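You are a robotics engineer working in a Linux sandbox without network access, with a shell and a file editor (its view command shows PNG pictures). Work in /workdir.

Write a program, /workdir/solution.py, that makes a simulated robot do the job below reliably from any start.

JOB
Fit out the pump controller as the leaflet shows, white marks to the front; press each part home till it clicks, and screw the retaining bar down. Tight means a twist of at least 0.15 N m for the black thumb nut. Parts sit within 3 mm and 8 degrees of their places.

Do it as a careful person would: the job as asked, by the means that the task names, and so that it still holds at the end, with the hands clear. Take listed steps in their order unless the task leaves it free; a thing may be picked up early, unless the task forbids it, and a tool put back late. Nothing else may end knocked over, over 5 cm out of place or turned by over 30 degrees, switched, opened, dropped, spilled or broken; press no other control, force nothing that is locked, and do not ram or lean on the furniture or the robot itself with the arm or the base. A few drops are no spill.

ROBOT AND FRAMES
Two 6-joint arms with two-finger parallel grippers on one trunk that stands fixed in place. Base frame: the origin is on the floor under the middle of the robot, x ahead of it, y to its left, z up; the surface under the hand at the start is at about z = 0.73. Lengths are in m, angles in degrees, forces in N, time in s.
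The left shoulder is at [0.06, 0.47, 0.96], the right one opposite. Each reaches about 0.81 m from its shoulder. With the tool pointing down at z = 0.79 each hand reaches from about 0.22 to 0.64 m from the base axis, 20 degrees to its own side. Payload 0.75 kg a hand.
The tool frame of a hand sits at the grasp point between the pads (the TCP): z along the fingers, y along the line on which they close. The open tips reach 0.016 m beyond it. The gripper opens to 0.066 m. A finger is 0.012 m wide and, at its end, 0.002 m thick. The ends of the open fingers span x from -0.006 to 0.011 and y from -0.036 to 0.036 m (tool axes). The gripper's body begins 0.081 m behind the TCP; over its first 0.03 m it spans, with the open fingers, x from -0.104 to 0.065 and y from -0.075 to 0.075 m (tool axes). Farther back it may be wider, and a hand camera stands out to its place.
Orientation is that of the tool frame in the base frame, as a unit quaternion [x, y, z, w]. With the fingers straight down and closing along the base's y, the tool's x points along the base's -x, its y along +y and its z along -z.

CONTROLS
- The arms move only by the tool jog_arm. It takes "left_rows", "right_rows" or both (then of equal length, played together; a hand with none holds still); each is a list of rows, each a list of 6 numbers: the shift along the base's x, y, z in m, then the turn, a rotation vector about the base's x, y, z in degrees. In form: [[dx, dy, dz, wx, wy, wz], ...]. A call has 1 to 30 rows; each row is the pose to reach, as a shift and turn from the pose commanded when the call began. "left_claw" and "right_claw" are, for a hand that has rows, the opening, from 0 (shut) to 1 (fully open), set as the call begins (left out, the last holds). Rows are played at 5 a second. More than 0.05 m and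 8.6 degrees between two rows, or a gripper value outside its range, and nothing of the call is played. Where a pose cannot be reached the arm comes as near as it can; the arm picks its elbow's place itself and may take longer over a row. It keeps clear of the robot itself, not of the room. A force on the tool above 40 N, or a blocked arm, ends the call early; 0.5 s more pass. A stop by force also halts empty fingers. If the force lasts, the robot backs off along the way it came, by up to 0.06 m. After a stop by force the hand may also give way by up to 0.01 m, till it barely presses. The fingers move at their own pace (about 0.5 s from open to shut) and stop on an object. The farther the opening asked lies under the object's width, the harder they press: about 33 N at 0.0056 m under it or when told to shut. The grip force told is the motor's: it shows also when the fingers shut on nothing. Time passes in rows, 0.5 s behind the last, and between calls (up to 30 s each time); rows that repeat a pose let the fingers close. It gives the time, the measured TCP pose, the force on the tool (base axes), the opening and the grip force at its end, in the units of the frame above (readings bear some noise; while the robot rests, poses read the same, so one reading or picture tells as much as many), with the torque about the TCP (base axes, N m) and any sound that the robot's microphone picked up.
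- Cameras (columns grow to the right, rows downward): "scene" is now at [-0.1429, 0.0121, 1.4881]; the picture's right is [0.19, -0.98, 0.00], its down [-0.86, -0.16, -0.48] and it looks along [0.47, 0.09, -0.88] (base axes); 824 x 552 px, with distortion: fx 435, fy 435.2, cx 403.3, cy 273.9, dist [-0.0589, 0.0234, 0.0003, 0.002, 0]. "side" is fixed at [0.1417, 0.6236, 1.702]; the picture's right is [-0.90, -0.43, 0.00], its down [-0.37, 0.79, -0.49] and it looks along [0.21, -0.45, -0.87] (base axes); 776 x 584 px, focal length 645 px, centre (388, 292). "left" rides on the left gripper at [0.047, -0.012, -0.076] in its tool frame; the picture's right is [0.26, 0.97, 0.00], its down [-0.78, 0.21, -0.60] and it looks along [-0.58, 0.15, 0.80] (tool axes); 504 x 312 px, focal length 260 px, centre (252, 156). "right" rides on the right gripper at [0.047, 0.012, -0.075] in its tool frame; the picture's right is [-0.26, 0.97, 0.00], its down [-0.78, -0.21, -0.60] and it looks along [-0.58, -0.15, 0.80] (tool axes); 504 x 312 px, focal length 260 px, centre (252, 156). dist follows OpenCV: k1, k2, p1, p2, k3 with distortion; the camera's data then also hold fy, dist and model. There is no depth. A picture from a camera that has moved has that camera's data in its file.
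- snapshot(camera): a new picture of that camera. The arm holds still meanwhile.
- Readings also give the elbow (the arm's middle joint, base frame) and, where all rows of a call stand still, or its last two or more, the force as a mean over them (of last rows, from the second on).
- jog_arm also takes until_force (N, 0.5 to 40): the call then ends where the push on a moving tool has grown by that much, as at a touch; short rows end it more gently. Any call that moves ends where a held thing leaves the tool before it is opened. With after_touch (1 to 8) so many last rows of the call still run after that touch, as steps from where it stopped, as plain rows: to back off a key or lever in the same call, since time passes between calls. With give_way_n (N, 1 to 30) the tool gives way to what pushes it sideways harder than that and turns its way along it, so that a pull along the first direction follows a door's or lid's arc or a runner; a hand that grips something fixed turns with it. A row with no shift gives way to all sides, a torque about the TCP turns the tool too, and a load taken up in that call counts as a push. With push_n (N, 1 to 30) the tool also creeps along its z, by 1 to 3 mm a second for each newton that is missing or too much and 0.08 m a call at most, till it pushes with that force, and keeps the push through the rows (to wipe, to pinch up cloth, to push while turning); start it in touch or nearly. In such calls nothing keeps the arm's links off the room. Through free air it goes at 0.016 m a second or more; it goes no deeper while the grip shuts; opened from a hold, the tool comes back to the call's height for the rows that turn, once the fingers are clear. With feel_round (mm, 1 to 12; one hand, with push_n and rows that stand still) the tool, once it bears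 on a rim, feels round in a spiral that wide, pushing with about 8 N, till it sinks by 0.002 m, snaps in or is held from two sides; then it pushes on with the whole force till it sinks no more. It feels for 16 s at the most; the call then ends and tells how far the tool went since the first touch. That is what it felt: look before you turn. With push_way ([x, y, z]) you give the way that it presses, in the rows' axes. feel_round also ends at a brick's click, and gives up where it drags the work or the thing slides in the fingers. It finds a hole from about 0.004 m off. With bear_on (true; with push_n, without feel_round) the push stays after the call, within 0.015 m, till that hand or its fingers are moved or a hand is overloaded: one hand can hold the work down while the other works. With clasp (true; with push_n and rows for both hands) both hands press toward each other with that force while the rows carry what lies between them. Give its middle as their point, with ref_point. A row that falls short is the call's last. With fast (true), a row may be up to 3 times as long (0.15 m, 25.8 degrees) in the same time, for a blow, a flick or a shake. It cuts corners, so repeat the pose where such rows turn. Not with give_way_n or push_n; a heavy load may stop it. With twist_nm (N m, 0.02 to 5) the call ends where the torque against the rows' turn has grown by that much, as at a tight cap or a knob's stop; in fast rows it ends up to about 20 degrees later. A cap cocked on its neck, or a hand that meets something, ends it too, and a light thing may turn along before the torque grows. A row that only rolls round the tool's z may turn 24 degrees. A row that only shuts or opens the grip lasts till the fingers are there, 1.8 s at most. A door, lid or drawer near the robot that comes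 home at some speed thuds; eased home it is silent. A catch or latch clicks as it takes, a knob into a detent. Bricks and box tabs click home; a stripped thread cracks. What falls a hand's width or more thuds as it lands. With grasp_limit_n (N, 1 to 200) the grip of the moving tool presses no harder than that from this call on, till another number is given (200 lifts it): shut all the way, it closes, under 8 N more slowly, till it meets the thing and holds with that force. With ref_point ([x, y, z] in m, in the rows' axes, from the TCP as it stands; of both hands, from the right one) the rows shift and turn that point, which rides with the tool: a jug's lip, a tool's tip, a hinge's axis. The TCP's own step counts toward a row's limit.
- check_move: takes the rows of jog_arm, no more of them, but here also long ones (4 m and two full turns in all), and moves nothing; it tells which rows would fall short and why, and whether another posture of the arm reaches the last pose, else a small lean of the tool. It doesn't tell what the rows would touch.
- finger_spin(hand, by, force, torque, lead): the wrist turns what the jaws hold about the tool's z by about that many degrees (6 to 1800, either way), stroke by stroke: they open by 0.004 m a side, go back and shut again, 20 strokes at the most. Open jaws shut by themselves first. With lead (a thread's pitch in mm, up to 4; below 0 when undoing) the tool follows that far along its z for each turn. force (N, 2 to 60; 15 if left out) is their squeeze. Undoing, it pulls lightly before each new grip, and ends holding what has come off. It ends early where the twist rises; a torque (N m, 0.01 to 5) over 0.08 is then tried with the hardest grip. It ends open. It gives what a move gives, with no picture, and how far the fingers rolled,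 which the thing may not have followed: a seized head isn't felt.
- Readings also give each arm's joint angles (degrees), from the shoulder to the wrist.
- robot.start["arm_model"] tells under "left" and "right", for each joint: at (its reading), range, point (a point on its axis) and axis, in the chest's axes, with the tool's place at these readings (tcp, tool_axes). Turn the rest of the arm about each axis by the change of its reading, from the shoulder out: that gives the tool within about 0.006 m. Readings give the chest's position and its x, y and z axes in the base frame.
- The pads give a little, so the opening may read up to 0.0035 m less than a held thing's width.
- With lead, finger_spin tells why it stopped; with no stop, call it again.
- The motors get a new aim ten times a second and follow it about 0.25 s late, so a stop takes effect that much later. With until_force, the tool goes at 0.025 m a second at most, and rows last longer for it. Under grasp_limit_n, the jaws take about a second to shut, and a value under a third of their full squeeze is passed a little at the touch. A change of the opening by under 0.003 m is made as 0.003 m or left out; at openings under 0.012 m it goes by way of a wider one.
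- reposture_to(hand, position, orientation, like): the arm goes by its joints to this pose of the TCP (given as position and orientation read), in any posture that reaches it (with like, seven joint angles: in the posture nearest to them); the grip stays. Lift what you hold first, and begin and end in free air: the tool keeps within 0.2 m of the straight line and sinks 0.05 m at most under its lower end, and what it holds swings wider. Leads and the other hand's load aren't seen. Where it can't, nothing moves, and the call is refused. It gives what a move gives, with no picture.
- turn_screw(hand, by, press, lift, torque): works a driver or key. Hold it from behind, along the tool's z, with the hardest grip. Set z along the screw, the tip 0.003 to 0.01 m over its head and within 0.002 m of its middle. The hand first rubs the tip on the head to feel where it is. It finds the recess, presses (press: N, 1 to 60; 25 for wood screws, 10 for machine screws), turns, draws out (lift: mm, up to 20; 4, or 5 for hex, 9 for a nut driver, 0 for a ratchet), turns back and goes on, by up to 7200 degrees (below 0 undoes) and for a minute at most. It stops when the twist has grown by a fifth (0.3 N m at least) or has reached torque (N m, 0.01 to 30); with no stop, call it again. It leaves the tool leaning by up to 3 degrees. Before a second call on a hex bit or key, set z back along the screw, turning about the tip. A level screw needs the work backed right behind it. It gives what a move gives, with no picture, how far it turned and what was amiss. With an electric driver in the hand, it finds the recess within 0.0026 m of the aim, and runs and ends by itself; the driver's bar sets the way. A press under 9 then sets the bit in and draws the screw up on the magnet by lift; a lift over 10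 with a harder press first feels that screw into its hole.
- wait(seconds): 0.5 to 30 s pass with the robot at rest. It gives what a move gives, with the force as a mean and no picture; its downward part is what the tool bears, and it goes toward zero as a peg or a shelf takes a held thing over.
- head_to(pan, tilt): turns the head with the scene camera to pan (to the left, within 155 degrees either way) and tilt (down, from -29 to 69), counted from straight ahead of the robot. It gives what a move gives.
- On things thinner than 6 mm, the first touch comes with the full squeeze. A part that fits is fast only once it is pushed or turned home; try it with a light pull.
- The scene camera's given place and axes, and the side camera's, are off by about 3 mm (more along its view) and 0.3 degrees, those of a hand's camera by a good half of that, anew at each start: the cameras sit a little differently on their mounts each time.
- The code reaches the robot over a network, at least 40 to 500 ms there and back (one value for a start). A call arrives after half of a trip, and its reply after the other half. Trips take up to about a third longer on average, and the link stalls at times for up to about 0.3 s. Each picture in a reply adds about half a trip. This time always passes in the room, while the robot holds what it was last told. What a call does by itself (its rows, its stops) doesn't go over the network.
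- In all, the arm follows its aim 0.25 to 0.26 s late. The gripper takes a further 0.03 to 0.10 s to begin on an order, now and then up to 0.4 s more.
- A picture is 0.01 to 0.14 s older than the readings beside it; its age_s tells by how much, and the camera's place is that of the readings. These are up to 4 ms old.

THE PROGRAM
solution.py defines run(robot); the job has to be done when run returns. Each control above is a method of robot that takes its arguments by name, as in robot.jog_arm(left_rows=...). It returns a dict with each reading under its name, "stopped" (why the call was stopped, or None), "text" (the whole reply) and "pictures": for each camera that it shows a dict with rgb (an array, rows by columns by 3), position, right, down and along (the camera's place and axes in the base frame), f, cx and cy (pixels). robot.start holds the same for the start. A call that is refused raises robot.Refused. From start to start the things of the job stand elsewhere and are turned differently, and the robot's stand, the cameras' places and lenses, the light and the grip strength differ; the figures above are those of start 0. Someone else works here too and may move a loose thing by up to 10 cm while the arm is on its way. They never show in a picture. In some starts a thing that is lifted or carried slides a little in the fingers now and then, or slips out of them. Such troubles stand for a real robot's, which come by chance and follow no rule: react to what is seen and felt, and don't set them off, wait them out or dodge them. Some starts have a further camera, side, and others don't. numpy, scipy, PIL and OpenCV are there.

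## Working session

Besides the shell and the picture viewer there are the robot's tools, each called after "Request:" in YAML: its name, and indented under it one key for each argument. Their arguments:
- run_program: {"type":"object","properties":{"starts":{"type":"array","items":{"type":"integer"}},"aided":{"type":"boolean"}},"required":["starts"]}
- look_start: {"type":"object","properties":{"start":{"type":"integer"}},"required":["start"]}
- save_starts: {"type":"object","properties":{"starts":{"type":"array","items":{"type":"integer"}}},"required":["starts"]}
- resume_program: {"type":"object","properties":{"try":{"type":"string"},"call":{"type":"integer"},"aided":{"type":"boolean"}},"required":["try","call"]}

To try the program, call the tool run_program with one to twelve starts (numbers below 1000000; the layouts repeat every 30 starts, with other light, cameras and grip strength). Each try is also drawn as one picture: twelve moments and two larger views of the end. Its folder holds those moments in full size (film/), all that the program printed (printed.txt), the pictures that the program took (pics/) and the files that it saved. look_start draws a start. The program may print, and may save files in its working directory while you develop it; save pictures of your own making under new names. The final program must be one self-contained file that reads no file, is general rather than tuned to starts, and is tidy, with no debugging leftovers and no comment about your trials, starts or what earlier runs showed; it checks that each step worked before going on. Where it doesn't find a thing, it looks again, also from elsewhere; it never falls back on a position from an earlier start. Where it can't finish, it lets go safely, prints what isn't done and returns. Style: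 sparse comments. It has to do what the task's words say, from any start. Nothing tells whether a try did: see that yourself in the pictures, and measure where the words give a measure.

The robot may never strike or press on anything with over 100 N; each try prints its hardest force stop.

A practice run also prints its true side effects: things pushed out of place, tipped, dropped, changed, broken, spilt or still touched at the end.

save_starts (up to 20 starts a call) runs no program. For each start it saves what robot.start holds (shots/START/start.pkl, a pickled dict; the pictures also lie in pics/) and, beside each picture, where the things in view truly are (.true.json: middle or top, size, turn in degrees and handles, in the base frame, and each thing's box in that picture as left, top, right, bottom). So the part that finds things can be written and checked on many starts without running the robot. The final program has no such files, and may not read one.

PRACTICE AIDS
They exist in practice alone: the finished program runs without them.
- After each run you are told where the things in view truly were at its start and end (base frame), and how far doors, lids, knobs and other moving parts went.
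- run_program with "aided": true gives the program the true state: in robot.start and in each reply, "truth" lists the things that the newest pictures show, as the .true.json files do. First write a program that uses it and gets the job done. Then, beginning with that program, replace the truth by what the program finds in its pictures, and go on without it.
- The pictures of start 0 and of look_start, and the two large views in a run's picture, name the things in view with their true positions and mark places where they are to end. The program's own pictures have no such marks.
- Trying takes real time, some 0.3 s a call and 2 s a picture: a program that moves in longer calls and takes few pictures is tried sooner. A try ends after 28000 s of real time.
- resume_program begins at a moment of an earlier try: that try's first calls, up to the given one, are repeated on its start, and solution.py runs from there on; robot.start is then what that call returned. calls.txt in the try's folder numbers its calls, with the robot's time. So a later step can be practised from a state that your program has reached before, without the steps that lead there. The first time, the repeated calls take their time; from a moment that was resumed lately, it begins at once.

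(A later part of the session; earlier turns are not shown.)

View /workdir/v/a.png

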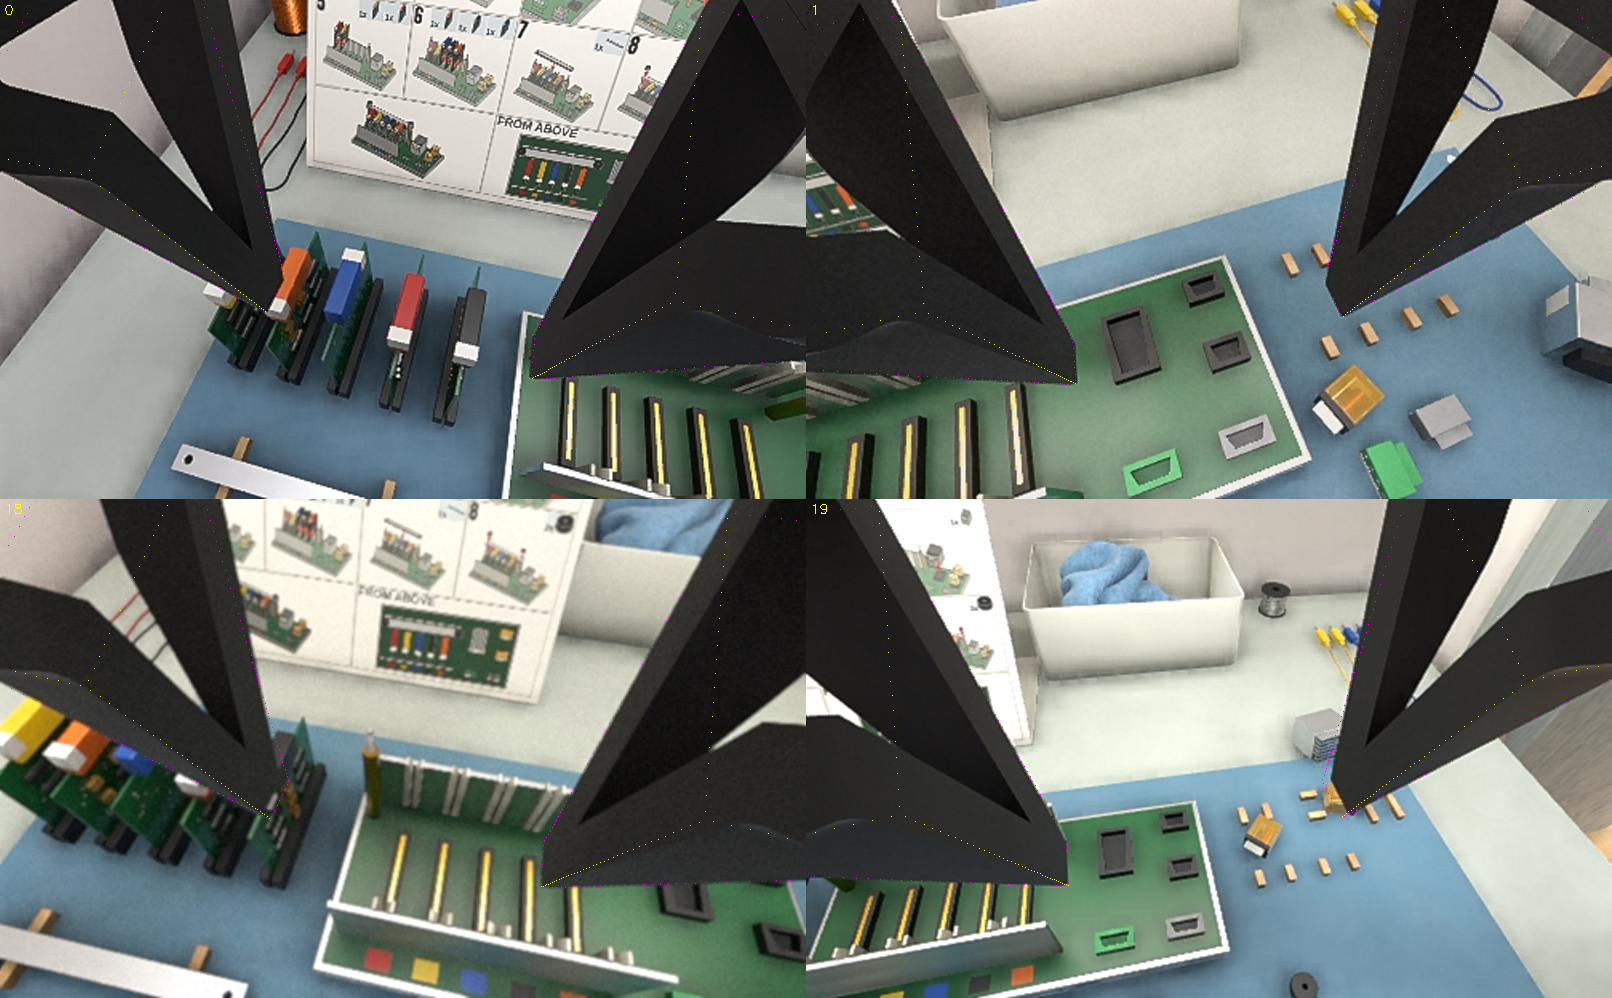

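```bash
cd /workdir && ls -la && ls src runs && wc -l src/*.py *.py && cat src/kin.py
```

```text
total 232
drwxr-xr-x  8 agent agent  4096 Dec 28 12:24 .
drwxr-xr-x 22 root  root   4096 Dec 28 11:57 ..
-rw-r--r--  1 agent agent  3493 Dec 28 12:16 ba.py
-rw-r--r--  1 agent agent  9765 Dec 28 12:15 ba0.pkl
-rw-r--r--  1 agent agent 12460 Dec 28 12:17 ba1.pkl
-rw-r--r--  1 agent agent 12851 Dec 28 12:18 ba2.pkl
-rw-r--r--  1 agent agent   616 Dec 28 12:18 ba2.py
-rw-r--r--  1 agent agent 28276 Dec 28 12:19 ba3.pkl
-rw-r--r--  1 agent agent   714 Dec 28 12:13 crop.py
-rw-r--r--  1 agent agent  1008 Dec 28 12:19 devlib.py
-rw-r--r--  1 agent agent   401 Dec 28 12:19 em.py
-rw-r--r--  1 agent agent  1947 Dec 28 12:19 em2.py
-rw-r--r--  1 agent agent  2726 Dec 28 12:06 explore_lib.py
-rw-r--r--  1 agent agent  2663 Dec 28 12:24 fg.py
-rw-r--r--  1 agent agent  5153 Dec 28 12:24 fm.py
-rw-r--r--  1 agent agent  1408 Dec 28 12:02 lib0.py
-rw-r--r--  1 agent agent   596 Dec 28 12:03 mont.py
-rw-r--r--  1 agent agent   719 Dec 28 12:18 o2.py
-rw-r--r--  1 agent agent  1585 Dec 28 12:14 ortho.py
drwxr-xr-x  2 agent agent  4096 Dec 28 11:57 pics
drwxr-xr-x  5 agent agent  4096 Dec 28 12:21 runs
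drwxr-xr-x 32 agent agent  4096 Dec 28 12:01 shots
-rw-r--r--  1 agent agent  7126 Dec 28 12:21 solution.py
drwxr-xr-x  2 agent agent  4096 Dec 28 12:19 src
drwxr-xr-x  3 agent agent  4096 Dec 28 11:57 start0
-rw-r--r--  1 agent agent   981 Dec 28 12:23 t.py
-rw-r--r--  1 agent agent   607 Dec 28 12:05 t_kin.py
-rw-r--r--  1 agent agent 46528 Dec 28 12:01 table.txt
-rw-r--r--  1 agent agent   715 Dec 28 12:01 tabulate.py
drwxr-xr-x  2 agent agent  4096 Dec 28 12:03 v
-rw-r--r--  1 agent agent   748 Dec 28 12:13 views.py
runs:
003_start0
004_start9
005_start0

src:
kin.py
place.py
solids.py
   78 src/kin.py
   38 src/place.py
  203 src/solids.py
   61 ba.py
   12 ba2.py
   12 crop.py
   17 devlib.py
    7 em.py
   26 em2.py
   50 explore_lib.py
   49 fg.py
   84 fm.py
   33 lib0.py
   11 mont.py
    7 o2.py
   25 ortho.py
  155 solution.py
   16 t.py
   12 t_kin.py
   10 tabulate.py
   13 views.py
  919 total
import numpy as np
import cv2
from scipy.spatial import ConvexHull
from scipy.spatial.transform import Rotation

X, Y, Z = np.eye(3)
HANDS = ('left', 'right')


def rot(axis, deg):
    return Rotation.from_rotvec(np.multiply.outer(np.radians(deg), unit(axis))).as_matrix()


def unit(v):
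    v = np.asarray(v, float)
    return v / np.linalg.norm(v, axis=-1, keepdims=True)


def pose(p=(0, 0, 0), R=np.eye(3)):
    p, R = np.asarray(p, float), np.asarray(R, float)
    T = np.zeros(np.broadcast_shapes(p.shape[:-1], R.shape[:-2]) + (4, 4))
    T[..., :3, :3], T[..., :3, 3], T[..., 3, 3] = R, p, 1
    return T


def inv(T):
    return np.linalg.inv(T)


def apply(T, pts):
    return np.asarray(pts) @ np.swapaxes(T[..., :3, :3], -1, -2) + T[..., None, :3, 3] if np.ndim(pts) > 1 \
        else T[..., :3, :3] @ np.asarray(pts, float) + T[..., :3, 3]


def shifted(T, d):
    return pose(T[..., :3, 3] + d, T[..., :3, :3])


def turn_between(A, B):
    return Rotation.from_matrix(B[:3, :3] @ A[:3, :3].T).as_rotvec()


def gap_between(A, B):
    return np.linalg.norm(B[:3, 3] - A[:3, 3]), np.degrees(np.linalg.norm(turn_between(A, B)))


DOWN = np.diag([-1., 1, -1])
SHOULDER = {'left': np.array([.06, .47, .96]), 'right': np.array([.06, -.47, .96])}
UPPER, FORE, HAND, CRANK = .3059, .3, .2, np.radians(11.31)
SIGN = {'left': np.array([-1, 1, 1, -1, 1, -1]), 'right': np.ones(6)}
FLANGE = np.array([[0., 0, 1], [0, 1, 0], [-1, 0, 0]])


def chain(hand, q):
    """Joint points, joint axes and tool pose for six angles in radians."""
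    d = np.degrees(q)
    R1 = rot(Z, d[0])
    elbow = SHOULDER[hand] + R1 @ rot(Y, d[1] + np.degrees(CRANK)) @ Z * UPPER
    R3 = R1 @ rot(Y, d[1] + d[2] - 90)
    wrist = elbow + R3[:, 0] * FORE
    R5 = R3 @ rot(X, d[3]) @ rot(Y, d[4])
    points = np.array([SHOULDER[hand], SHOULDER[hand], elbow, wrist, wrist, wrist])
    axes = np.array([Z, R1[:, 1], R1[:, 1], R3[:, 0], R5[:, 1], R5[:, 0]])
    return points, axes, pose(wrist + R5[:, 0] * HAND, R5 @ rot(X, d[5]) @ FLANGE)


def solve(hand, T, flip=False):
    """Joint angles and shoulder-to-wrist distance for (a stack of) tool poses."""
    w = T[..., :3, 3] - HAND * T[..., :3, 2] - SHOULDER[hand]
    reach = np.linalg.norm(w, axis=-1)
    yaw = np.arctan2(w[..., 1], w[..., 0])
    bend = np.arccos(np.clip((reach ** 2 - UPPER ** 2 - FORE ** 2) / (2 * UPPER * FORE), -1, 1))
    lean = np.arctan2(np.hypot(w[..., 0], w[..., 1]), w[..., 2]) - np.arctan2(FORE * np.sin(bend), UPPER + FORE * np.cos(bend))
    M = np.swapaxes(rot(Z, np.degrees(yaw)) @ rot(Y, np.degrees(lean + bend) - 90), -1, -2) @ T[..., :3, :3] @ FLANGE.T
    s = -1 if flip else 1
    q = [yaw, lean - CRANK, bend + CRANK, np.arctan2(s * M[..., 1, 0], -s * M[..., 2, 0]),
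         s * np.arccos(np.clip(M[..., 0, 0], -1, 1)), np.arctan2(s * M[..., 0, 1], s * M[..., 0, 2])]
    return np.stack(q, -1), reach
```

```bash
cd /workdir && cat src/solids.py src/place.py
```

```text
class Solid:
    """The convex hull of some corners (mm); weight tells how much its edges count in a fit."""

    def __init__(self, corners, colour, weight=1.):
        self.corners, self.colour, self.weight = np.asarray(corners, float), np.array(colour, float), weight
        hull = ConvexHull(self.corners)
        faces = hull.equations * [1, 1, 1, -1]
        kind = (faces[:, :3] @ faces[:, :3].T > .9999).argmax(1)
        self.planes = faces[np.unique(kind)]
        self.edges = [np.delete(s, k) for i, s in enumerate(hull.simplices) for k, j in enumerate(hull.neighbors[i])
                      if j > i and kind[i] != kind[j]]


def prism(outline, z0, z1, colour, weight=1.):
    return Solid([(x, y, z) for z in (z0, z1) for x, y in outline], colour, weight)


def oblong(x0, x1, y0, y1):
    return [(x0, y0), (x1, y0), (x1, y1), (x0, y1)]


def box(x0, x1, y0, y1, z0, z1, colour, weight=1.):
    return prism(oblong(x0, x1, y0, y1), z0, z1, colour, weight)


def disc(x, y, r, n):
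    a = np.arange(n) * 2 * np.pi / n
    return np.c_[x + r * np.cos(a), y + r * np.sin(a)]


def ring(outer, inner, z0, z1, colour, weight=1.):
    return [prism([outer[i - 1], outer[i], inner[i], inner[i - 1]], z0, z1, colour, weight) for i in range(len(outer))]


class Model:
    """Solids given in mm, kept in m, with points along their edges."""

    def __init__(self, solids, spacing=1.5):
        self.solids = solids
        most = max(len(s.planes) for s in solids)
        self.planes = np.array([np.vstack([s.planes] + [s.planes[:1]] * (most - len(s.planes))) for s in solids]) * [1, 1, 1, .001]
        self.low = np.array([s.corners.min(0) for s in solids]) / 1000
        self.high = np.array([s.corners.max(0) for s in solids]) / 1000
        self.colours = np.array([s.colour for s in solids])
        self.corners = np.vstack([s.corners for s in solids]) / 1000
        first = np.cumsum([0] + [len(s.corners) for s in solids])
        rows = []
        for k, s in enumerate(solids):
            for a, b in s.edges if s.weight else ():
                n = int(np.linalg.norm(s.corners[a] - s.corners[b]) / spacing)
                rows += [(a + first[k], b + first[k], (i + .5) / n, s.weight, k) for i in range(n)]
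        rows = np.array(rows).reshape(-1, 5)
        self.ends, self.along, self.weights, self.owner = rows[:, :2].astype(int), rows[:, 2], rows[:, 3], rows[:, 4].astype(int)
        a, b = self.corners[self.ends[:, 0]], self.corners[self.ends[:, 1]]
        self.points, self.tangents = a + (b - a) * self.along[:, None], unit(b - a)

    def cast(self, origin, rays):
        """Distance, solid and face normal of the first thing each ray meets."""
        depth, which, normal = np.full(len(rays), np.inf), np.full(len(rays), -1), np.zeros((len(rays), 3))
        step = 1 / np.where(np.abs(rays) < 1e-9, 1e-9, rays).astype('f4')
        near, far = np.float32(0), np.float32(np.inf)
        for k in range(3):
            a = np.outer(step[:, k], (self.low[:, k] - origin[k]).astype('f4'))
            b = np.outer(step[:, k], (self.high[:, k] - origin[k]).astype('f4'))
            near, far = np.maximum(near, np.minimum(a, b)), np.minimum(far, np.maximum(a, b))
        i, j = np.nonzero(near <= far)
        rate = np.einsum('nfk,nk->nf', self.planes[j, :, :3], rays[i])
        rate[np.abs(rate) < 1e-12] = 1e-12
        t = (self.planes[..., 3] - self.planes[..., :3] @ origin)[j] / rate
        enter = np.where(rate < 0, t, -np.inf)
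        face, t0 = enter.argmax(1), enter.max(1)
        hit = np.flatnonzero((t0 < np.where(rate > 0, t, np.inf).min(1)) & (t0 > 0))
        hit = hit[np.argsort(-t0[hit])]
        depth[i[hit]], which[i[hit]], normal[i[hit]] = t0[hit], j[hit], self.planes[j[hit], face[hit], :3]
        return depth, which, normal

    def distance(self, points):
        """A lower bound of each point's distance to the model, below zero inside it."""
        p = points.reshape(-1, 3)
        near = np.all((self.low < p.max(0) + .05) & (self.high > p.min(0) - .05), 1)
        d = np.full(len(p), .05)
        for planes in self.planes[near]:
            d = np.minimum(d, (p @ planes[:, :3].T - planes[:, 3]).max(1))
        return d.reshape(points.shape[:-1])


class Picture:
    def __init__(self, data):
        self.rgb = np.asarray(data['rgb'])[..., :3]
        self.told = pose(data['position'], Rotation.from_matrix(np.array([data['right'], data['down'], data['along']]).T).as_matrix())
        self.f = np.array([data['f'], data.get('fy', data['f'])])
        self.centre = np.array([data['cx'], data['cy']]) - .5
        self.dist = np.asarray(data.get('dist', np.zeros(5)), float)
        self.size = np.array(self.rgb.shape[1::-1])
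        self.tone = cv2.GaussianBlur(np.sqrt(self.rgb.astype('f4') + 6) * 16, (0, 0), .6)
        self.hidden = np.zeros(self.rgb.shape[:2], bool)

    def warp(self, u):
        k1, k2, p1, p2, k3 = self.dist
        x, y = u[..., 0], u[..., 1]
        r = np.minimum(x * x + y * y, 2.5)
        g = 1 + r * (k1 + r * (k2 + r * k3))
        return np.stack([x * g + 2 * p1 * x * y + p2 * (r + 2 * x * x), y * g + p1 * (r + 2 * y * y) + 2 * p2 * x * y], -1)

    def pixels(self, q):
        """Pixels of points given in the camera's own axes."""
        u = q[..., :2] / np.maximum(q[..., 2:], 1e-4)
        return (self.warp(u) if self.dist.any() else u) * self.f + self.centre

    def rays(self, px):
        goal = u = (np.asarray(px, float) - self.centre) / self.f
        for _ in range(8 * int(self.dist.any())):
            u = u + goal - self.warp(u)
        return unit(np.concatenate([u, np.ones_like(u[..., :1])], -1))

    def shows(self, px, margin=2):
        inside = np.all((px > margin) & (px < self.size - 1 - margin), -1)
        at = np.clip(np.rint(px), 0, self.size - 1).astype(int)
        return inside & ~self.hidden[at[..., 1], at[..., 0]]

    def sample(self, px, image=None):
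        image = self.tone if image is None else image
        flat = np.asarray(px, 'f4').reshape(-1, 2)
        rows = np.vstack([flat, np.zeros((-len(flat) % 256 or 256, 2), 'f4')]).reshape(-1, 256, 2)
        got = cv2.remap(image, rows, None, cv2.INTER_LINEAR, borderMode=cv2.BORDER_REPLICATE)
        return got.reshape(-1, *image.shape[2:])[:len(flat)].reshape(np.shape(px)[:-1] + image.shape[2:])


def trace(things, rays):
    """Casts camera rays at (model, pose in the camera) pairs: depth, colour, normal, thing."""
    depth, colour = np.full(len(rays), np.inf), np.full((len(rays), 3), np.nan)
    normal, thing = np.zeros((len(rays), 3)), np.full(len(rays), -1)
    for k, (model, T) in enumerate(things):
        d, which, n = model.cast(inv(T)[:3, 3], rays @ T[:3, :3])
        m = d < depth
        depth[m], colour[m], normal[m], thing[m] = d[m], model.colours[which[m]], n[m] @ T[:3, :3].T, k
    return depth, colour, normal, thing


class Outline:
    """The visible edge points of the first of some things, with the colour step across each."""

    def __init__(self, pic, things, most=900):
        model, T = things[0]
        q = apply(T, model.points)
        px = pic.pixels(q)
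        way = pic.pixels(q + model.tangents @ T[:3, :3].T * .001) - px
        length = np.linalg.norm(way, axis=1)
        i = np.flatnonzero((q[:, 2] > .02) & pic.shows(px, 3) & (length > 1e-3))
        share = np.cumsum(length[i] * np.sqrt(model.weights[i]))
        if len(i) > 3 * most:
            i = i[np.unique(np.searchsorted(share, np.linspace(0, share[-1], 3 * most)))]
        across = way[i, ::-1] * [1, -1] / length[i, None]
        d, c, n, _ = (v.reshape(2, len(i), *v.shape[1:]) for v in trace(things, pic.rays(np.vstack([px[i] - .25 * across, px[i] + .25 * across]))))
        far = np.linalg.norm(q[i], axis=1)
        slack = .0006 + far * .004
        seen = (d.min(0) > far - slack) & (d.min(0) < far + 2 * slack)
        step = np.sqrt(c[1] + 6) * 16 - np.sqrt(c[0] + 6) * 16
        same = np.linalg.norm(step, axis=1) < 1
        seen &= ~(same & (np.sum(n[0] * n[1], 1) > .8))
        self.index, self.px, self.across = i[seen], px[i][seen], across[seen]
        self.step, self.crease = np.nan_to_num(step[seen]), same[seen]
        self.points = model.points[self.index]
        self.weights = model.weights[self.index] * np.where(self.crease, .4, 1.)

    def response(self, slope, rows=slice(None)):
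        """How well colour slopes (points, ..., 3) suit the expected steps, from 0 to 1."""
        size = np.linalg.norm(self.step[rows], axis=1)
        shape = (-1,) + (1,) * (slope.ndim - 2)
        trust = np.clip((size - 25) / 50, 0, .9).reshape(shape)
        signed = np.einsum('n...c,nc->n...', slope, self.step[rows] / np.maximum(size, 1)[:, None])
        return trust * np.maximum(signed, 0) + (1 - trust) * np.linalg.norm(slope, axis=-1)

    def peaks(self, pic, span):
        """Offsets across each edge point at which the picture has an edge, and their strengths."""
        s = np.arange(-span - 1.5, span + 1.6, .5)
        at = self.px[:, None] + s[:, None] * self.across[:, None]
        v = pic.sample(at)
        r = self.response(v[:, 3:] - v[:, :-3]) * pic.shows(at[:, 3:], 0) * pic.shows(at[:, :-3], 0)
        a, b, c = r[:, :-2], r[:, 1:-1], r[:, 2:]
        top = (b > a) & (b >= c) & (b > 5)
        offset = (s[3:] + s[:-3])[1:-1] / 2 + .25 * (a - c) / np.minimum(a - 2 * b + c, -1e-6) * top
        return offset, top * b ** 2 / (b ** 2 + 18 ** 2)


def nudged(T, d):
    """Moves a pose by a shift and a turn given in its own axes."""
    return T @ pose(d[..., :3], Rotation.from_rotvec(d[..., 3:]).as_matrix())


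def pull(offset, strength, shift, width):
    """The offset that each edge point is drawn to, and how firmly."""
    w = strength ** 2 * np.exp(-.5 * ((offset - shift[:, None]) / width) ** 2)
    total = w.sum(1)
    return (w * offset).sum(1) / (total + 1e-9), total / (total + .15)


def edge_rates(pic, T, outline):
    """Change of each edge point's offset with a nudge of the thing."""
    moved = pic.pixels(apply(nudged(T, np.eye(6) * 1e-5), outline.points)) - pic.pixels(apply(T, outline.points))
    return np.einsum('knc,nc->nk', moved, outline.across) / 1e-5


BLUE, GREEN, METAL, BLACK, WOOD, WHITE = (105, 145, 180), (60, 115, 70), (200, 205, 205), (45, 43, 45), (215, 170, 120), (235, 235, 235)
CARDS = {'red': (190, 40, 45), 'yellow': (215, 180, 40), 'blue': (45, 80, 190), 'black': (50, 50, 53), 'orange': (215, 100, 40)}
PLUGS = {'green': (85, 185, 110), 'grey': (160, 160, 168)}
SLOT_Y = dict(zip(CARDS, (128, 96, 64, 32, 0)))
POSTS = [(38, 156), (38, -28)]
PCB, RIM, POST_TOP, STUD_TOP = 24.2, 34, 114.4, 135


def keyed(x, y, half, front, back):
    return [(x - half, y - front), (x + half, y - back), (x + half, y + back), (x - half, y + front)]


def socket(x, y, half, front, back, colour):
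    outer = oblong(x - half - 3.7, x + half + 3.7, y - back - 3.7, y + back + 3.7)
    return ring(outer, keyed(x, y, half, front, back), PCB, RIM, colour) + [prism(outer, PCB, PCB + 1.5, colour, weight=0)]


def fixed_solids():
    """The kit board and the frame, from the frame's middle on the board's top; x is away from the front."""
    S = [box(-195, 135, -440, 440, -2, 0, BLUE, weight=.5), box(-195, 135, -440, 440, -10, -2, (90, 80, 70), weight=0),
         box(-230, 520, -640, 640, -40, -10, (195, 200, 190), weight=0),
         box(-79.8, 79.8, -169.6, 169.6, 6, 21.8, METAL), box(-74.8, 74.8, -164.6, 164.6, 21.8, PCB, GREEN)]
    for name, y in SLOT_Y.items():
        S += [box(-40.6, 24.7, y - 4.9, y + 4.9, PCB, RIM, BLACK), box(-36.5, 20.5, y - 1.9, y + 1.9, 33, 34.1, (220, 170, 70), weight=.5),
              box(-72.4, -59.7, y - 8.5, y + 8.5, 24, PCB + .15, CARDS[name])]
        S += [box(42 * a, 51 * a, y + 1.2 * b, y + 5.4 * b, 34, 90, (170, 170, 155), weight=.2) for a in (-1, 1) for b in (-1, 1)]
    S += [box(50.8 * a, 54.7 * a, -31.6, 159.9, PCB, 87.7, (120, 145, 140)) for a in (-1, 1)]
    for x, y in POSTS:
        S += [prism(disc(x, y, 5.65, 6), PCB, POST_TOP, (120, 100, 20)), prism(disc(x, y, 2.5, 6), POST_TOP, STUD_TOP, METAL, weight=.5)]
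    S += socket(-55, -75, 4.35, 9.3, 12.4, PLUGS['green']) + socket(-55, -135, 4.35, 9.3, 12.4, PLUGS['grey'])
    S += socket(0, -142, 6.35, 7.3, 10.3, BLACK) + socket(52.2, -142, 6.35, 7.3, 10.3, BLACK) + socket(28.1, -80, 20.4, 9.3, 12.3, BLACK)
    S += [box(-22.9, -7.1, y - 3.6, y + 3.6, 0, 8.6, WOOD) for y in (-218.8, -251.6, -289.3, -322)]
    S += [box(50.4, 70.2, y - 3.6, y + 3.6, 0, 8.6, WOOD) for y in (-220.8, -249.6)]
    S += [box(x - 3.6, x + 3.6, -315, -295.4, 0, 8.6, WOOD) for x in (46.1, 74.8)]
    S += [box(27, 74.4, y - 3.6, y + 3.6, 0, 8.6, WOOD) for y in (-369.6, -401.8)]
    return S
```

```bash
cd /workdir && cat devlib.py explore_lib.py && cat table.txt | head -80
```

```text
import pickle,sys
for f in ('kin','solids','place'): exec(open(f'/workdir/src/{f}.py').read())
def overlay(pic,things_list,sc=2,flip=True,tag=''):
    im=cv2.resize(np.ascontiguousarray(pic.rgb[...,::-1]),None,fx=sc,fy=sc,interpolation=cv2.INTER_CUBIC)
    for k,things in enumerate(things_list):
        o=Outline(pic,things,most=4000)
        for p,c in zip(o.px,o.crease):
            u=np.rint((p+.5)*sc-.5).astype(int); im[u[1],u[0]]=[(255,0,255),(0,0,255),(255,255,0)][k%3] if not c else (0,255,255)
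    if flip: im=im[::-1,::-1].copy()
    cv2.putText(im,tag,(4,14),0,0.45,(0,255,255),1)
    return im
def sheet(ims,cols,out='/workdir/v/a.png'):
    h=max(i.shape[0] for i in ims); w=max(i.shape[1] for i in ims)
    ims=[cv2.copyMakeBorder(i,0,h-i.shape[0],0,w-i.shape[1],0) for i in ims]
    while len(ims)%cols: ims.append(np.zeros_like(ims[0]))
    cv2.imwrite(out,np.vstack([np.hstack(ims[k:k+cols]) for k in range(0,len(ims),cols)]))
np.set_printoptions(suppress=True,linewidth=200,precision=3)
import pickle, time
LIM = np.radians([[-170,170],[-100,66],[20,172],[-170,170],[-100,120],[-170,170]])
def feasible(h,T,flip=False):
    q,r=solve(h,T,flip)
    return (r<0.598)&np.all((q>LIM[:,0])&(q<LIM[:,1]),-1)
def grid(x,y,z,s):
    return np.stack(np.meshgrid(*[np.linspace(a,b,max(2,int((b-a)/s)+1)) for a,b in (x,y,z)]),-1).reshape(-1,3)
GP=np.vstack([grid((-.01,.012),(-.045,.045),(-.02,.016),.01),grid((-.025,.025),(-.06,.06),(-.08,-.02),.015),grid((-.04,.04),(-.075,.075),(-.2,-.08),.02),grid((-.104,.065),(-.025,.025),(-.13,-.07),.02)])
def boxes(c):
    B=[((-.5,-1,-.1),(.5,1,.025)),((-.065,-.04,0),(.07,.18,.135)),((-.03,.21,0),(.08,.41,.108)),((.21,0,0),(.5,.45,.26)),((.21,-.3,0),(.5,0,.12)),((-.2,-.48,0),(.2,-.35,.06))]
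    B=np.array(B)+[c[0],c[1],.74]
    return np.concatenate([B,[((-1,-1,0),(.2,1,.85))]])
def clear(T,B):
    P=apply(T,GP)[:,None]
    return np.linalg.norm(np.maximum(np.maximum(B[:,0]-P,P-B[:,1]),0),axis=-1).min()
def tool(az,tilt,roll):
    return rot(Z,az)@rot(Y,-tilt)@DOWN@rot(Z,roll)
class Bot:
    def __init__(s,robot):
        s.r=robot; s.last=robot.start; s.pics=[]; s.gap={h:1 for h in HANDS}
        s.cam={}
        for h in HANDS:
            p=robot.start['pictures'][h]
            s.cam[h]=inv(s.T(h))@pose(p['position'],np.array([p['right'],p['down'],p['along']]).T)
    def T(s,h): return pose(s.last[h+'_position'],Rotation.from_quat(s.last[h+'_orientation']).as_matrix())
    def q(s,h): return np.radians(np.delete(s.last[h+'_joint angles'],2))*SIGN[h]
    def follow(s,h,Ts,claw=None,**kw):
        T0=s.T(h)
        while len(Ts):
            rows=[[float(v) for v in np.r_[T[:3,3]-T0[:3,3],np.degrees(turn_between(T0,T))]] for T in Ts[:18]]
            a={h+'_rows':rows}
            if claw is not None: a[h+'_claw']=claw
            s.last=s.r.jog_arm(**a,**kw)
            if s.last['stopped']: print('stopped',s.last['stopped']); break
            T0=Ts[:18][-1]; Ts=Ts[18:]
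        return s.last
    def line(s,h,T,step=.03,**kw):
        A=s.T(h); d,a=gap_between(A,T); n=int(max(d/step,a/7))+1; w=turn_between(A,T)
        return s.follow(h,[pose(A[:3,3]+(T[:3,3]-A[:3,3])*t,Rotation.from_rotvec(w*t).as_matrix()@A[:3,:3]) for t in np.arange(1,n+1)/n],**kw)
    def jpath(s,h,q0,q1):
        n=int(np.abs(q1-q0).sum()/np.radians(7))+2
        P=[chain(h,q0+(q1-q0)*t)[2] for t in np.arange(1,n+1)/n]
        return P
    def snap(s,c,tag=''):
        r=s.r.snapshot(camera=c)
        p=dict(r['pictures'][c]); p['cam']=c; p['tag']=tag
        p['read']={k:v for k,v in s.last.items() if k not in('pictures','text','truth')}
        p['truth']=r.get('truth')
        s.pics.append(p); return p
    def save(s): pickle.dump(s.pics,open('pics.pkl','wb'))
== 0 ['scene', 'right', 'left', 'side'] [10.7, 61.2] [0.3417, 0.3433, 1.0278] [0.3515, -0.0184, 0.9643] [-0.0001, -0.0001, 0.9601] 435.0 260.5 260.5
    amber relay [0.241, -0.135, 0.75] [0.028, 0.021, 0.043] -10.0 90 [0.74, 0.761] [] 
    amber relay [0.338, -0.108, 0.75] [0.028, 0.021, 0.043] 18.0 90 [0.74, 0.761] [] 
    black plug-in card [0.417, 0.319, 0.793] [0.014, 0.1, 0.106] -90.0 1 [0.74, 0.846] [] 
    black thumb nut [0.254, -0.039, 0.747] [0.023, 0.023, 0.014] 102.0 0 [0.74, 0.754] [] 
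    black thumb nut [0.263, 0.069, 0.747] [0.023, 0.023, 0.014] 46.0 0 [0.74, 0.754] [] 
    blue plug-in card [0.417, 0.411, 0.793] [0.014, 0.1, 0.106] 90.0 1 [0.74, 0.846] [] 
    controller frame [0.392, 0.1, 0.807] [0.34, 0.16, 0.135] -90.0 0 [0.74, 0.875] [] 
    controller kit board [0.362, 0.1, 0.745] [0.88, 0.33, 0.03] -90.0 0 [0.73, 0.76] [] 
    controller leaflet [0.707, 0.328, 0.863] [0.42, 0.193, 0.265] -90.0 0 [0.73, 0.995] [] 
    green terminal plug [0.292, -0.118, 0.748] [0.031, 0.016, 0.026] 179.0 90 [0.74, 0.756] [] 
    grey terminal plug [0.305, -0.164, 0.748] [0.031, 0.016, 0.026] 92.0 90 [0.74, 0.756] [] 
    orange plug-in card [0.417, 0.454, 0.793] [0.014, 0.1, 0.106] -90.0 1 [0.74, 0.846] [] 
    red plug-in card [0.417, 0.364, 0.793] [0.014, 0.1, 0.106] -90.0 1 [0.74, 0.846] [] 
    retaining bar [0.287, 0.41, 0.756] [0.204, 0.018, 0.008] -90.0 0 [0.752, 0.76] [] 
    supply module [0.32, -0.301, 0.76] [0.04, 0.058, 0.063] -42.0 90 [0.74, 0.78] [] 
    yellow plug-in card [0.417, 0.499, 0.793] [0.014, 0.1, 0.106] -90.0 1 [0.74, 0.846] [] 
== 1 ['scene', 'right', 'left', 'side'] [-10.8, 49.0] [0.2626, 0.1213, 1.0919] [0.3819, -0.1662, 0.9661] [-0.0001, -0.0, 0.96] 402.9 260.5 260.5
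    amber relay [0.389, -0.328, 0.75] [0.028, 0.021, 0.043] -80.0 90 [0.74, 0.761] [] 
    amber relay [0.504, -0.234, 0.75] [0.028, 0.021, 0.043] 171.0 90 [0.74, 0.761] [] 
    black plug-in card [0.517, 0.219, 0.793] [0.014, 0.1, 0.106] -90.0 1 [0.74, 0.846] [] 
    black thumb nut [0.366, -0.177, 0.747] [0.023, 0.023, 0.014] -131.0 0 [0.74, 0.754] [] 
    black thumb nut [0.435, -0.25, 0.747] [0.023, 0.023, 0.014] -130.0 0 [0.74, 0.754] [] 
    blue plug-in card [0.517, 0.311, 0.793] [0.014, 0.1, 0.106] 90.0 1 [0.74, 0.846] [] 
    controller frame [0.492, 0.0, 0.807] [0.34, 0.16, 0.135] -90.0 0 [0.74, 0.875] [] 
    controller kit board [0.462, 0.0, 0.745] [0.88, 0.33, 0.03] -90.0 0 [0.73, 0.76] [] 
    green terminal plug [0.352, -0.019, 0.748] [0.031, 0.016, 0.026] -84.0 90 [0.74, 0.756] [] 
    grey terminal plug [0.545, -0.33, 0.748] [0.031, 0.016, 0.026] -169.0 90 [0.74, 0.756] [] 
    orange plug-in card [0.517, 0.354, 0.793] [0.014, 0.1, 0.106] -90.0 1 [0.74, 0.846] [] 
    red plug-in card [0.517, 0.264, 0.793] [0.014, 0.1, 0.106] -90.0 1 [0.74, 0.846] [] 
    retaining bar [0.387, 0.31, 0.756] [0.204, 0.018, 0.008] -90.0 0 [0.752, 0.76] [] 
    supply module [0.472, -0.413, 0.76] [0.04, 0.058, 0.063] 73.0 90 [0.74, 0.78] [] 
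    yellow plug-in card [0.517, 0.399, 0.793] [0.014, 0.1, 0.106] -90.0 1 [0.74, 0.846] [] 
== 2 ['scene', 'right', 'left', 'side'] [14.5, 53.7] [0.358, 0.2158, 1.0685] [0.2772, -0.0801, 1.0719] [-0.0001, 0.0002, 0.96] 399.6 260.5 260.5
    amber relay [0.389, -0.24, 0.75] [0.028, 0.021, 0.043] -70.0 90 [0.74, 0.761] [] 
    amber relay [0.402, -0.142, 0.75] [0.028, 0.021, 0.043] 169.0 90 [0.74, 0.761] [] 
    black plug-in card [0.417, 0.319, 0.793] [0.014, 0.1, 0.106] -90.0 1 [0.74, 0.846] [] 
    black thumb nut [0.253, -0.102, 0.747] [0.023, 0.023, 0.014] 125.0 0 [0.74, 0.754] [] 
    black thumb nut [0.316, -0.245, 0.747] [0.023, 0.023, 0.014] -143.0 0 [0.74, 0.754] [] 
    blue plug-in card [0.417, 0.411, 0.793] [0.014, 0.1, 0.106] 90.0 1 [0.74, 0.846] [] 
    controller frame [0.392, 0.1, 0.807] [0.34, 0.16, 0.135] -90.0 0 [0.74, 0.875] [] 
    controller kit board [0.362, 0.1, 0.745] [0.88, 0.33, 0.03] -90.0 0 [0.73, 0.76] [] 
    controller leaflet [0.707, 0.328, 0.863] [0.42, 0.193, 0.265] -90.0 0 [0.73, 0.995] [] 
    green terminal plug [0.313, -0.157, 0.748] [0.031, 0.016, 0.026] -136.0 90 [0.74, 0.756] [] 
    grey terminal plug [0.243, -0.239, 0.748] [0.031, 0.016, 0.026] 104.0 90 [0.74, 0.756] [] 
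    orange plug-in card [0.417, 0.454, 0.793] [0.014, 0.1, 0.106] -90.0 1 [0.74, 0.846] [] 
    red plug-in card [0.417, 0.364, 0.793] [0.014, 0.1, 0.106] -90.0 1 [0.74, 0.846] [] 
    retaining bar [0.287, 0.41, 0.756] [0.204, 0.018, 0.008] -90.0 0 [0.752, 0.76] [] 
    supply module [0.275, -0.327, 0.76] [0.04, 0.058, 0.063] -72.0 90 [0.74, 0.78] [] 
    yellow plug-in card [0.417, 0.499, 0.793] [0.014, 0.1, 0.106] -90.0 1 [0.74, 0.846] [] 
== 3 ['scene', 'right', 'left', 'side'] [-7.2, 50.3] [0.273, 0.0958, 1.0736] [0.3281, -0.129, 1.0081] [0.0, -0.0001, 0.9601] 387.7 260.5 260.5
    amber relay [0.549, -0.248, 0.75] [0.028, 0.021, 0.043] 151.0 90 [0.74, 0.761] [] 
    amber relay [0.619, -0.247, 0.75] [0.028, 0.021, 0.043] -77.0 90 [0.74, 0.761] [] 
    black plug-in card [0.617, 0.219, 0.793] [0.014, 0.1, 0.106] -90.0 1 [0.74, 0.846] [] 
    black thumb nut [0.505, -0.318, 0.747] [0.023, 0.023, 0.014] -95.0 0 [0.74, 0.754] [] 
    black thumb nut [0.564, -0.35, 0.747] [0.023, 0.023, 0.014] -34.0 0 [0.74, 0.754] [] 
    blue plug-in card [0.617, 0.311, 0.793] [0.014, 0.1, 0.106] 90.0 1 [0.74, 0.846] [] 
    controller frame [0.592, 0.0, 0.807] [0.34, 0.16, 0.135] -90.0 0 [0.74, 0.875] [] 
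    controller kit board [0.562, 0.0, 0.745] [0.88, 0.33, 0.03] -90.0 0 [0.73, 0.76] [] 
    green terminal plug [0.478, -0.088, 0.748] [0.031, 0.016, 0.026] 125.0 90 [0.74, 0.756] [] 
    grey terminal plug [0.439, -0.289, 0.748] [0.031, 0.016, 0.026] -85.0 90 [0.74, 0.756] [] 
    orange plug-in card [0.617, 0.354, 0.793] [0.014, 0.1, 0.106] -90.0 1 [0.74, 0.846] [] 
    red plug-in card [0.617, 0.264, 0.793] [0.014, 0.1, 0.106] -90.0 1 [0.74, 0.846] [] 
    retaining bar [0.487, 0.31, 0.756] [0.204, 0.018, 0.008] -90.0 0 [0.752, 0.76] [] 
    supply module [0.679, -0.38, 0.772] [0.04, 0.058, 0.063] -64.0 2 [0.74, 0.805] [] 
    yellow plug-in card [0.617, 0.399, 0.793] [0.014, 0.1, 0.106] -90.0 1 [0.74, 0.846] [] 
== 4 ['scene', 'right', 'left', 'side'] [7.2, 64.8] [0.3515, 0.2257, 1.0773] [0.3399, -0.0949, 1.0359] [0.0, -0.0001, 0.9601] 379.3 260.5 260.5
    amber relay [0.382, -0.266, 0.75] [0.028, 0.021, 0.043] -112.0 90 [0.74, 0.761] [] 
    amber relay [0.456, -0.175, 0.75] [0.028, 0.021, 0.043] -105.0 90 [0.74, 0.761] [] 
    black plug-in card [0.417, 0.319, 0.793] [0.014, 0.1, 0.106] -90.0 1 [0.74, 0.846] [] 
    black thumb nut [0.254, -0.224, 0.747] [0.023, 0.023, 0.014] -110.0 0 [0.74, 0.754] [] 
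    black thumb nut [0.314, -0.178, 0.747] [0.023, 0.023, 0.014] 71.0 0 [0.74, 0.754] [] 
    blue plug-in card [0.417, 0.411, 0.793] [0.014, 0.1, 0.106] 90.0 1 [0.74, 0.846] [] 
    controller frame [0.392, 0.1, 0.807] [0.34, 0.16, 0.135] -90.0 0 [0.74, 0.875] [] 
    controller kit board [0.362, 0.1, 0.745] [0.88, 0.33, 0.03] -90.0 0 [0.73, 0.76] [] 
    controller leaflet [0.707, 0.328, 0.863] [0.42, 0.193, 0.265] -90.0 0 [0.73, 0.995] [] 
    green terminal plug [0.277, -0.076, 0.748] [0.031, 0.016, 0.026] -146.0 90 [0.74, 0.756] [] 
    grey terminal plug [0.402, -0.131, 0.748] [0.031, 0.016, 0.026] 123.0 90 [0.74, 0.756] [] 
    orange plug-in card [0.417, 0.454, 0.793] [0.014, 0.1, 0.106] -90.0 1 [0.74, 0.846] [] 
    red plug-in card [0.417, 0.364, 0.793] [0.014, 0.1, 0.106] -90.0 1 [0.74, 0.846] [] 
```

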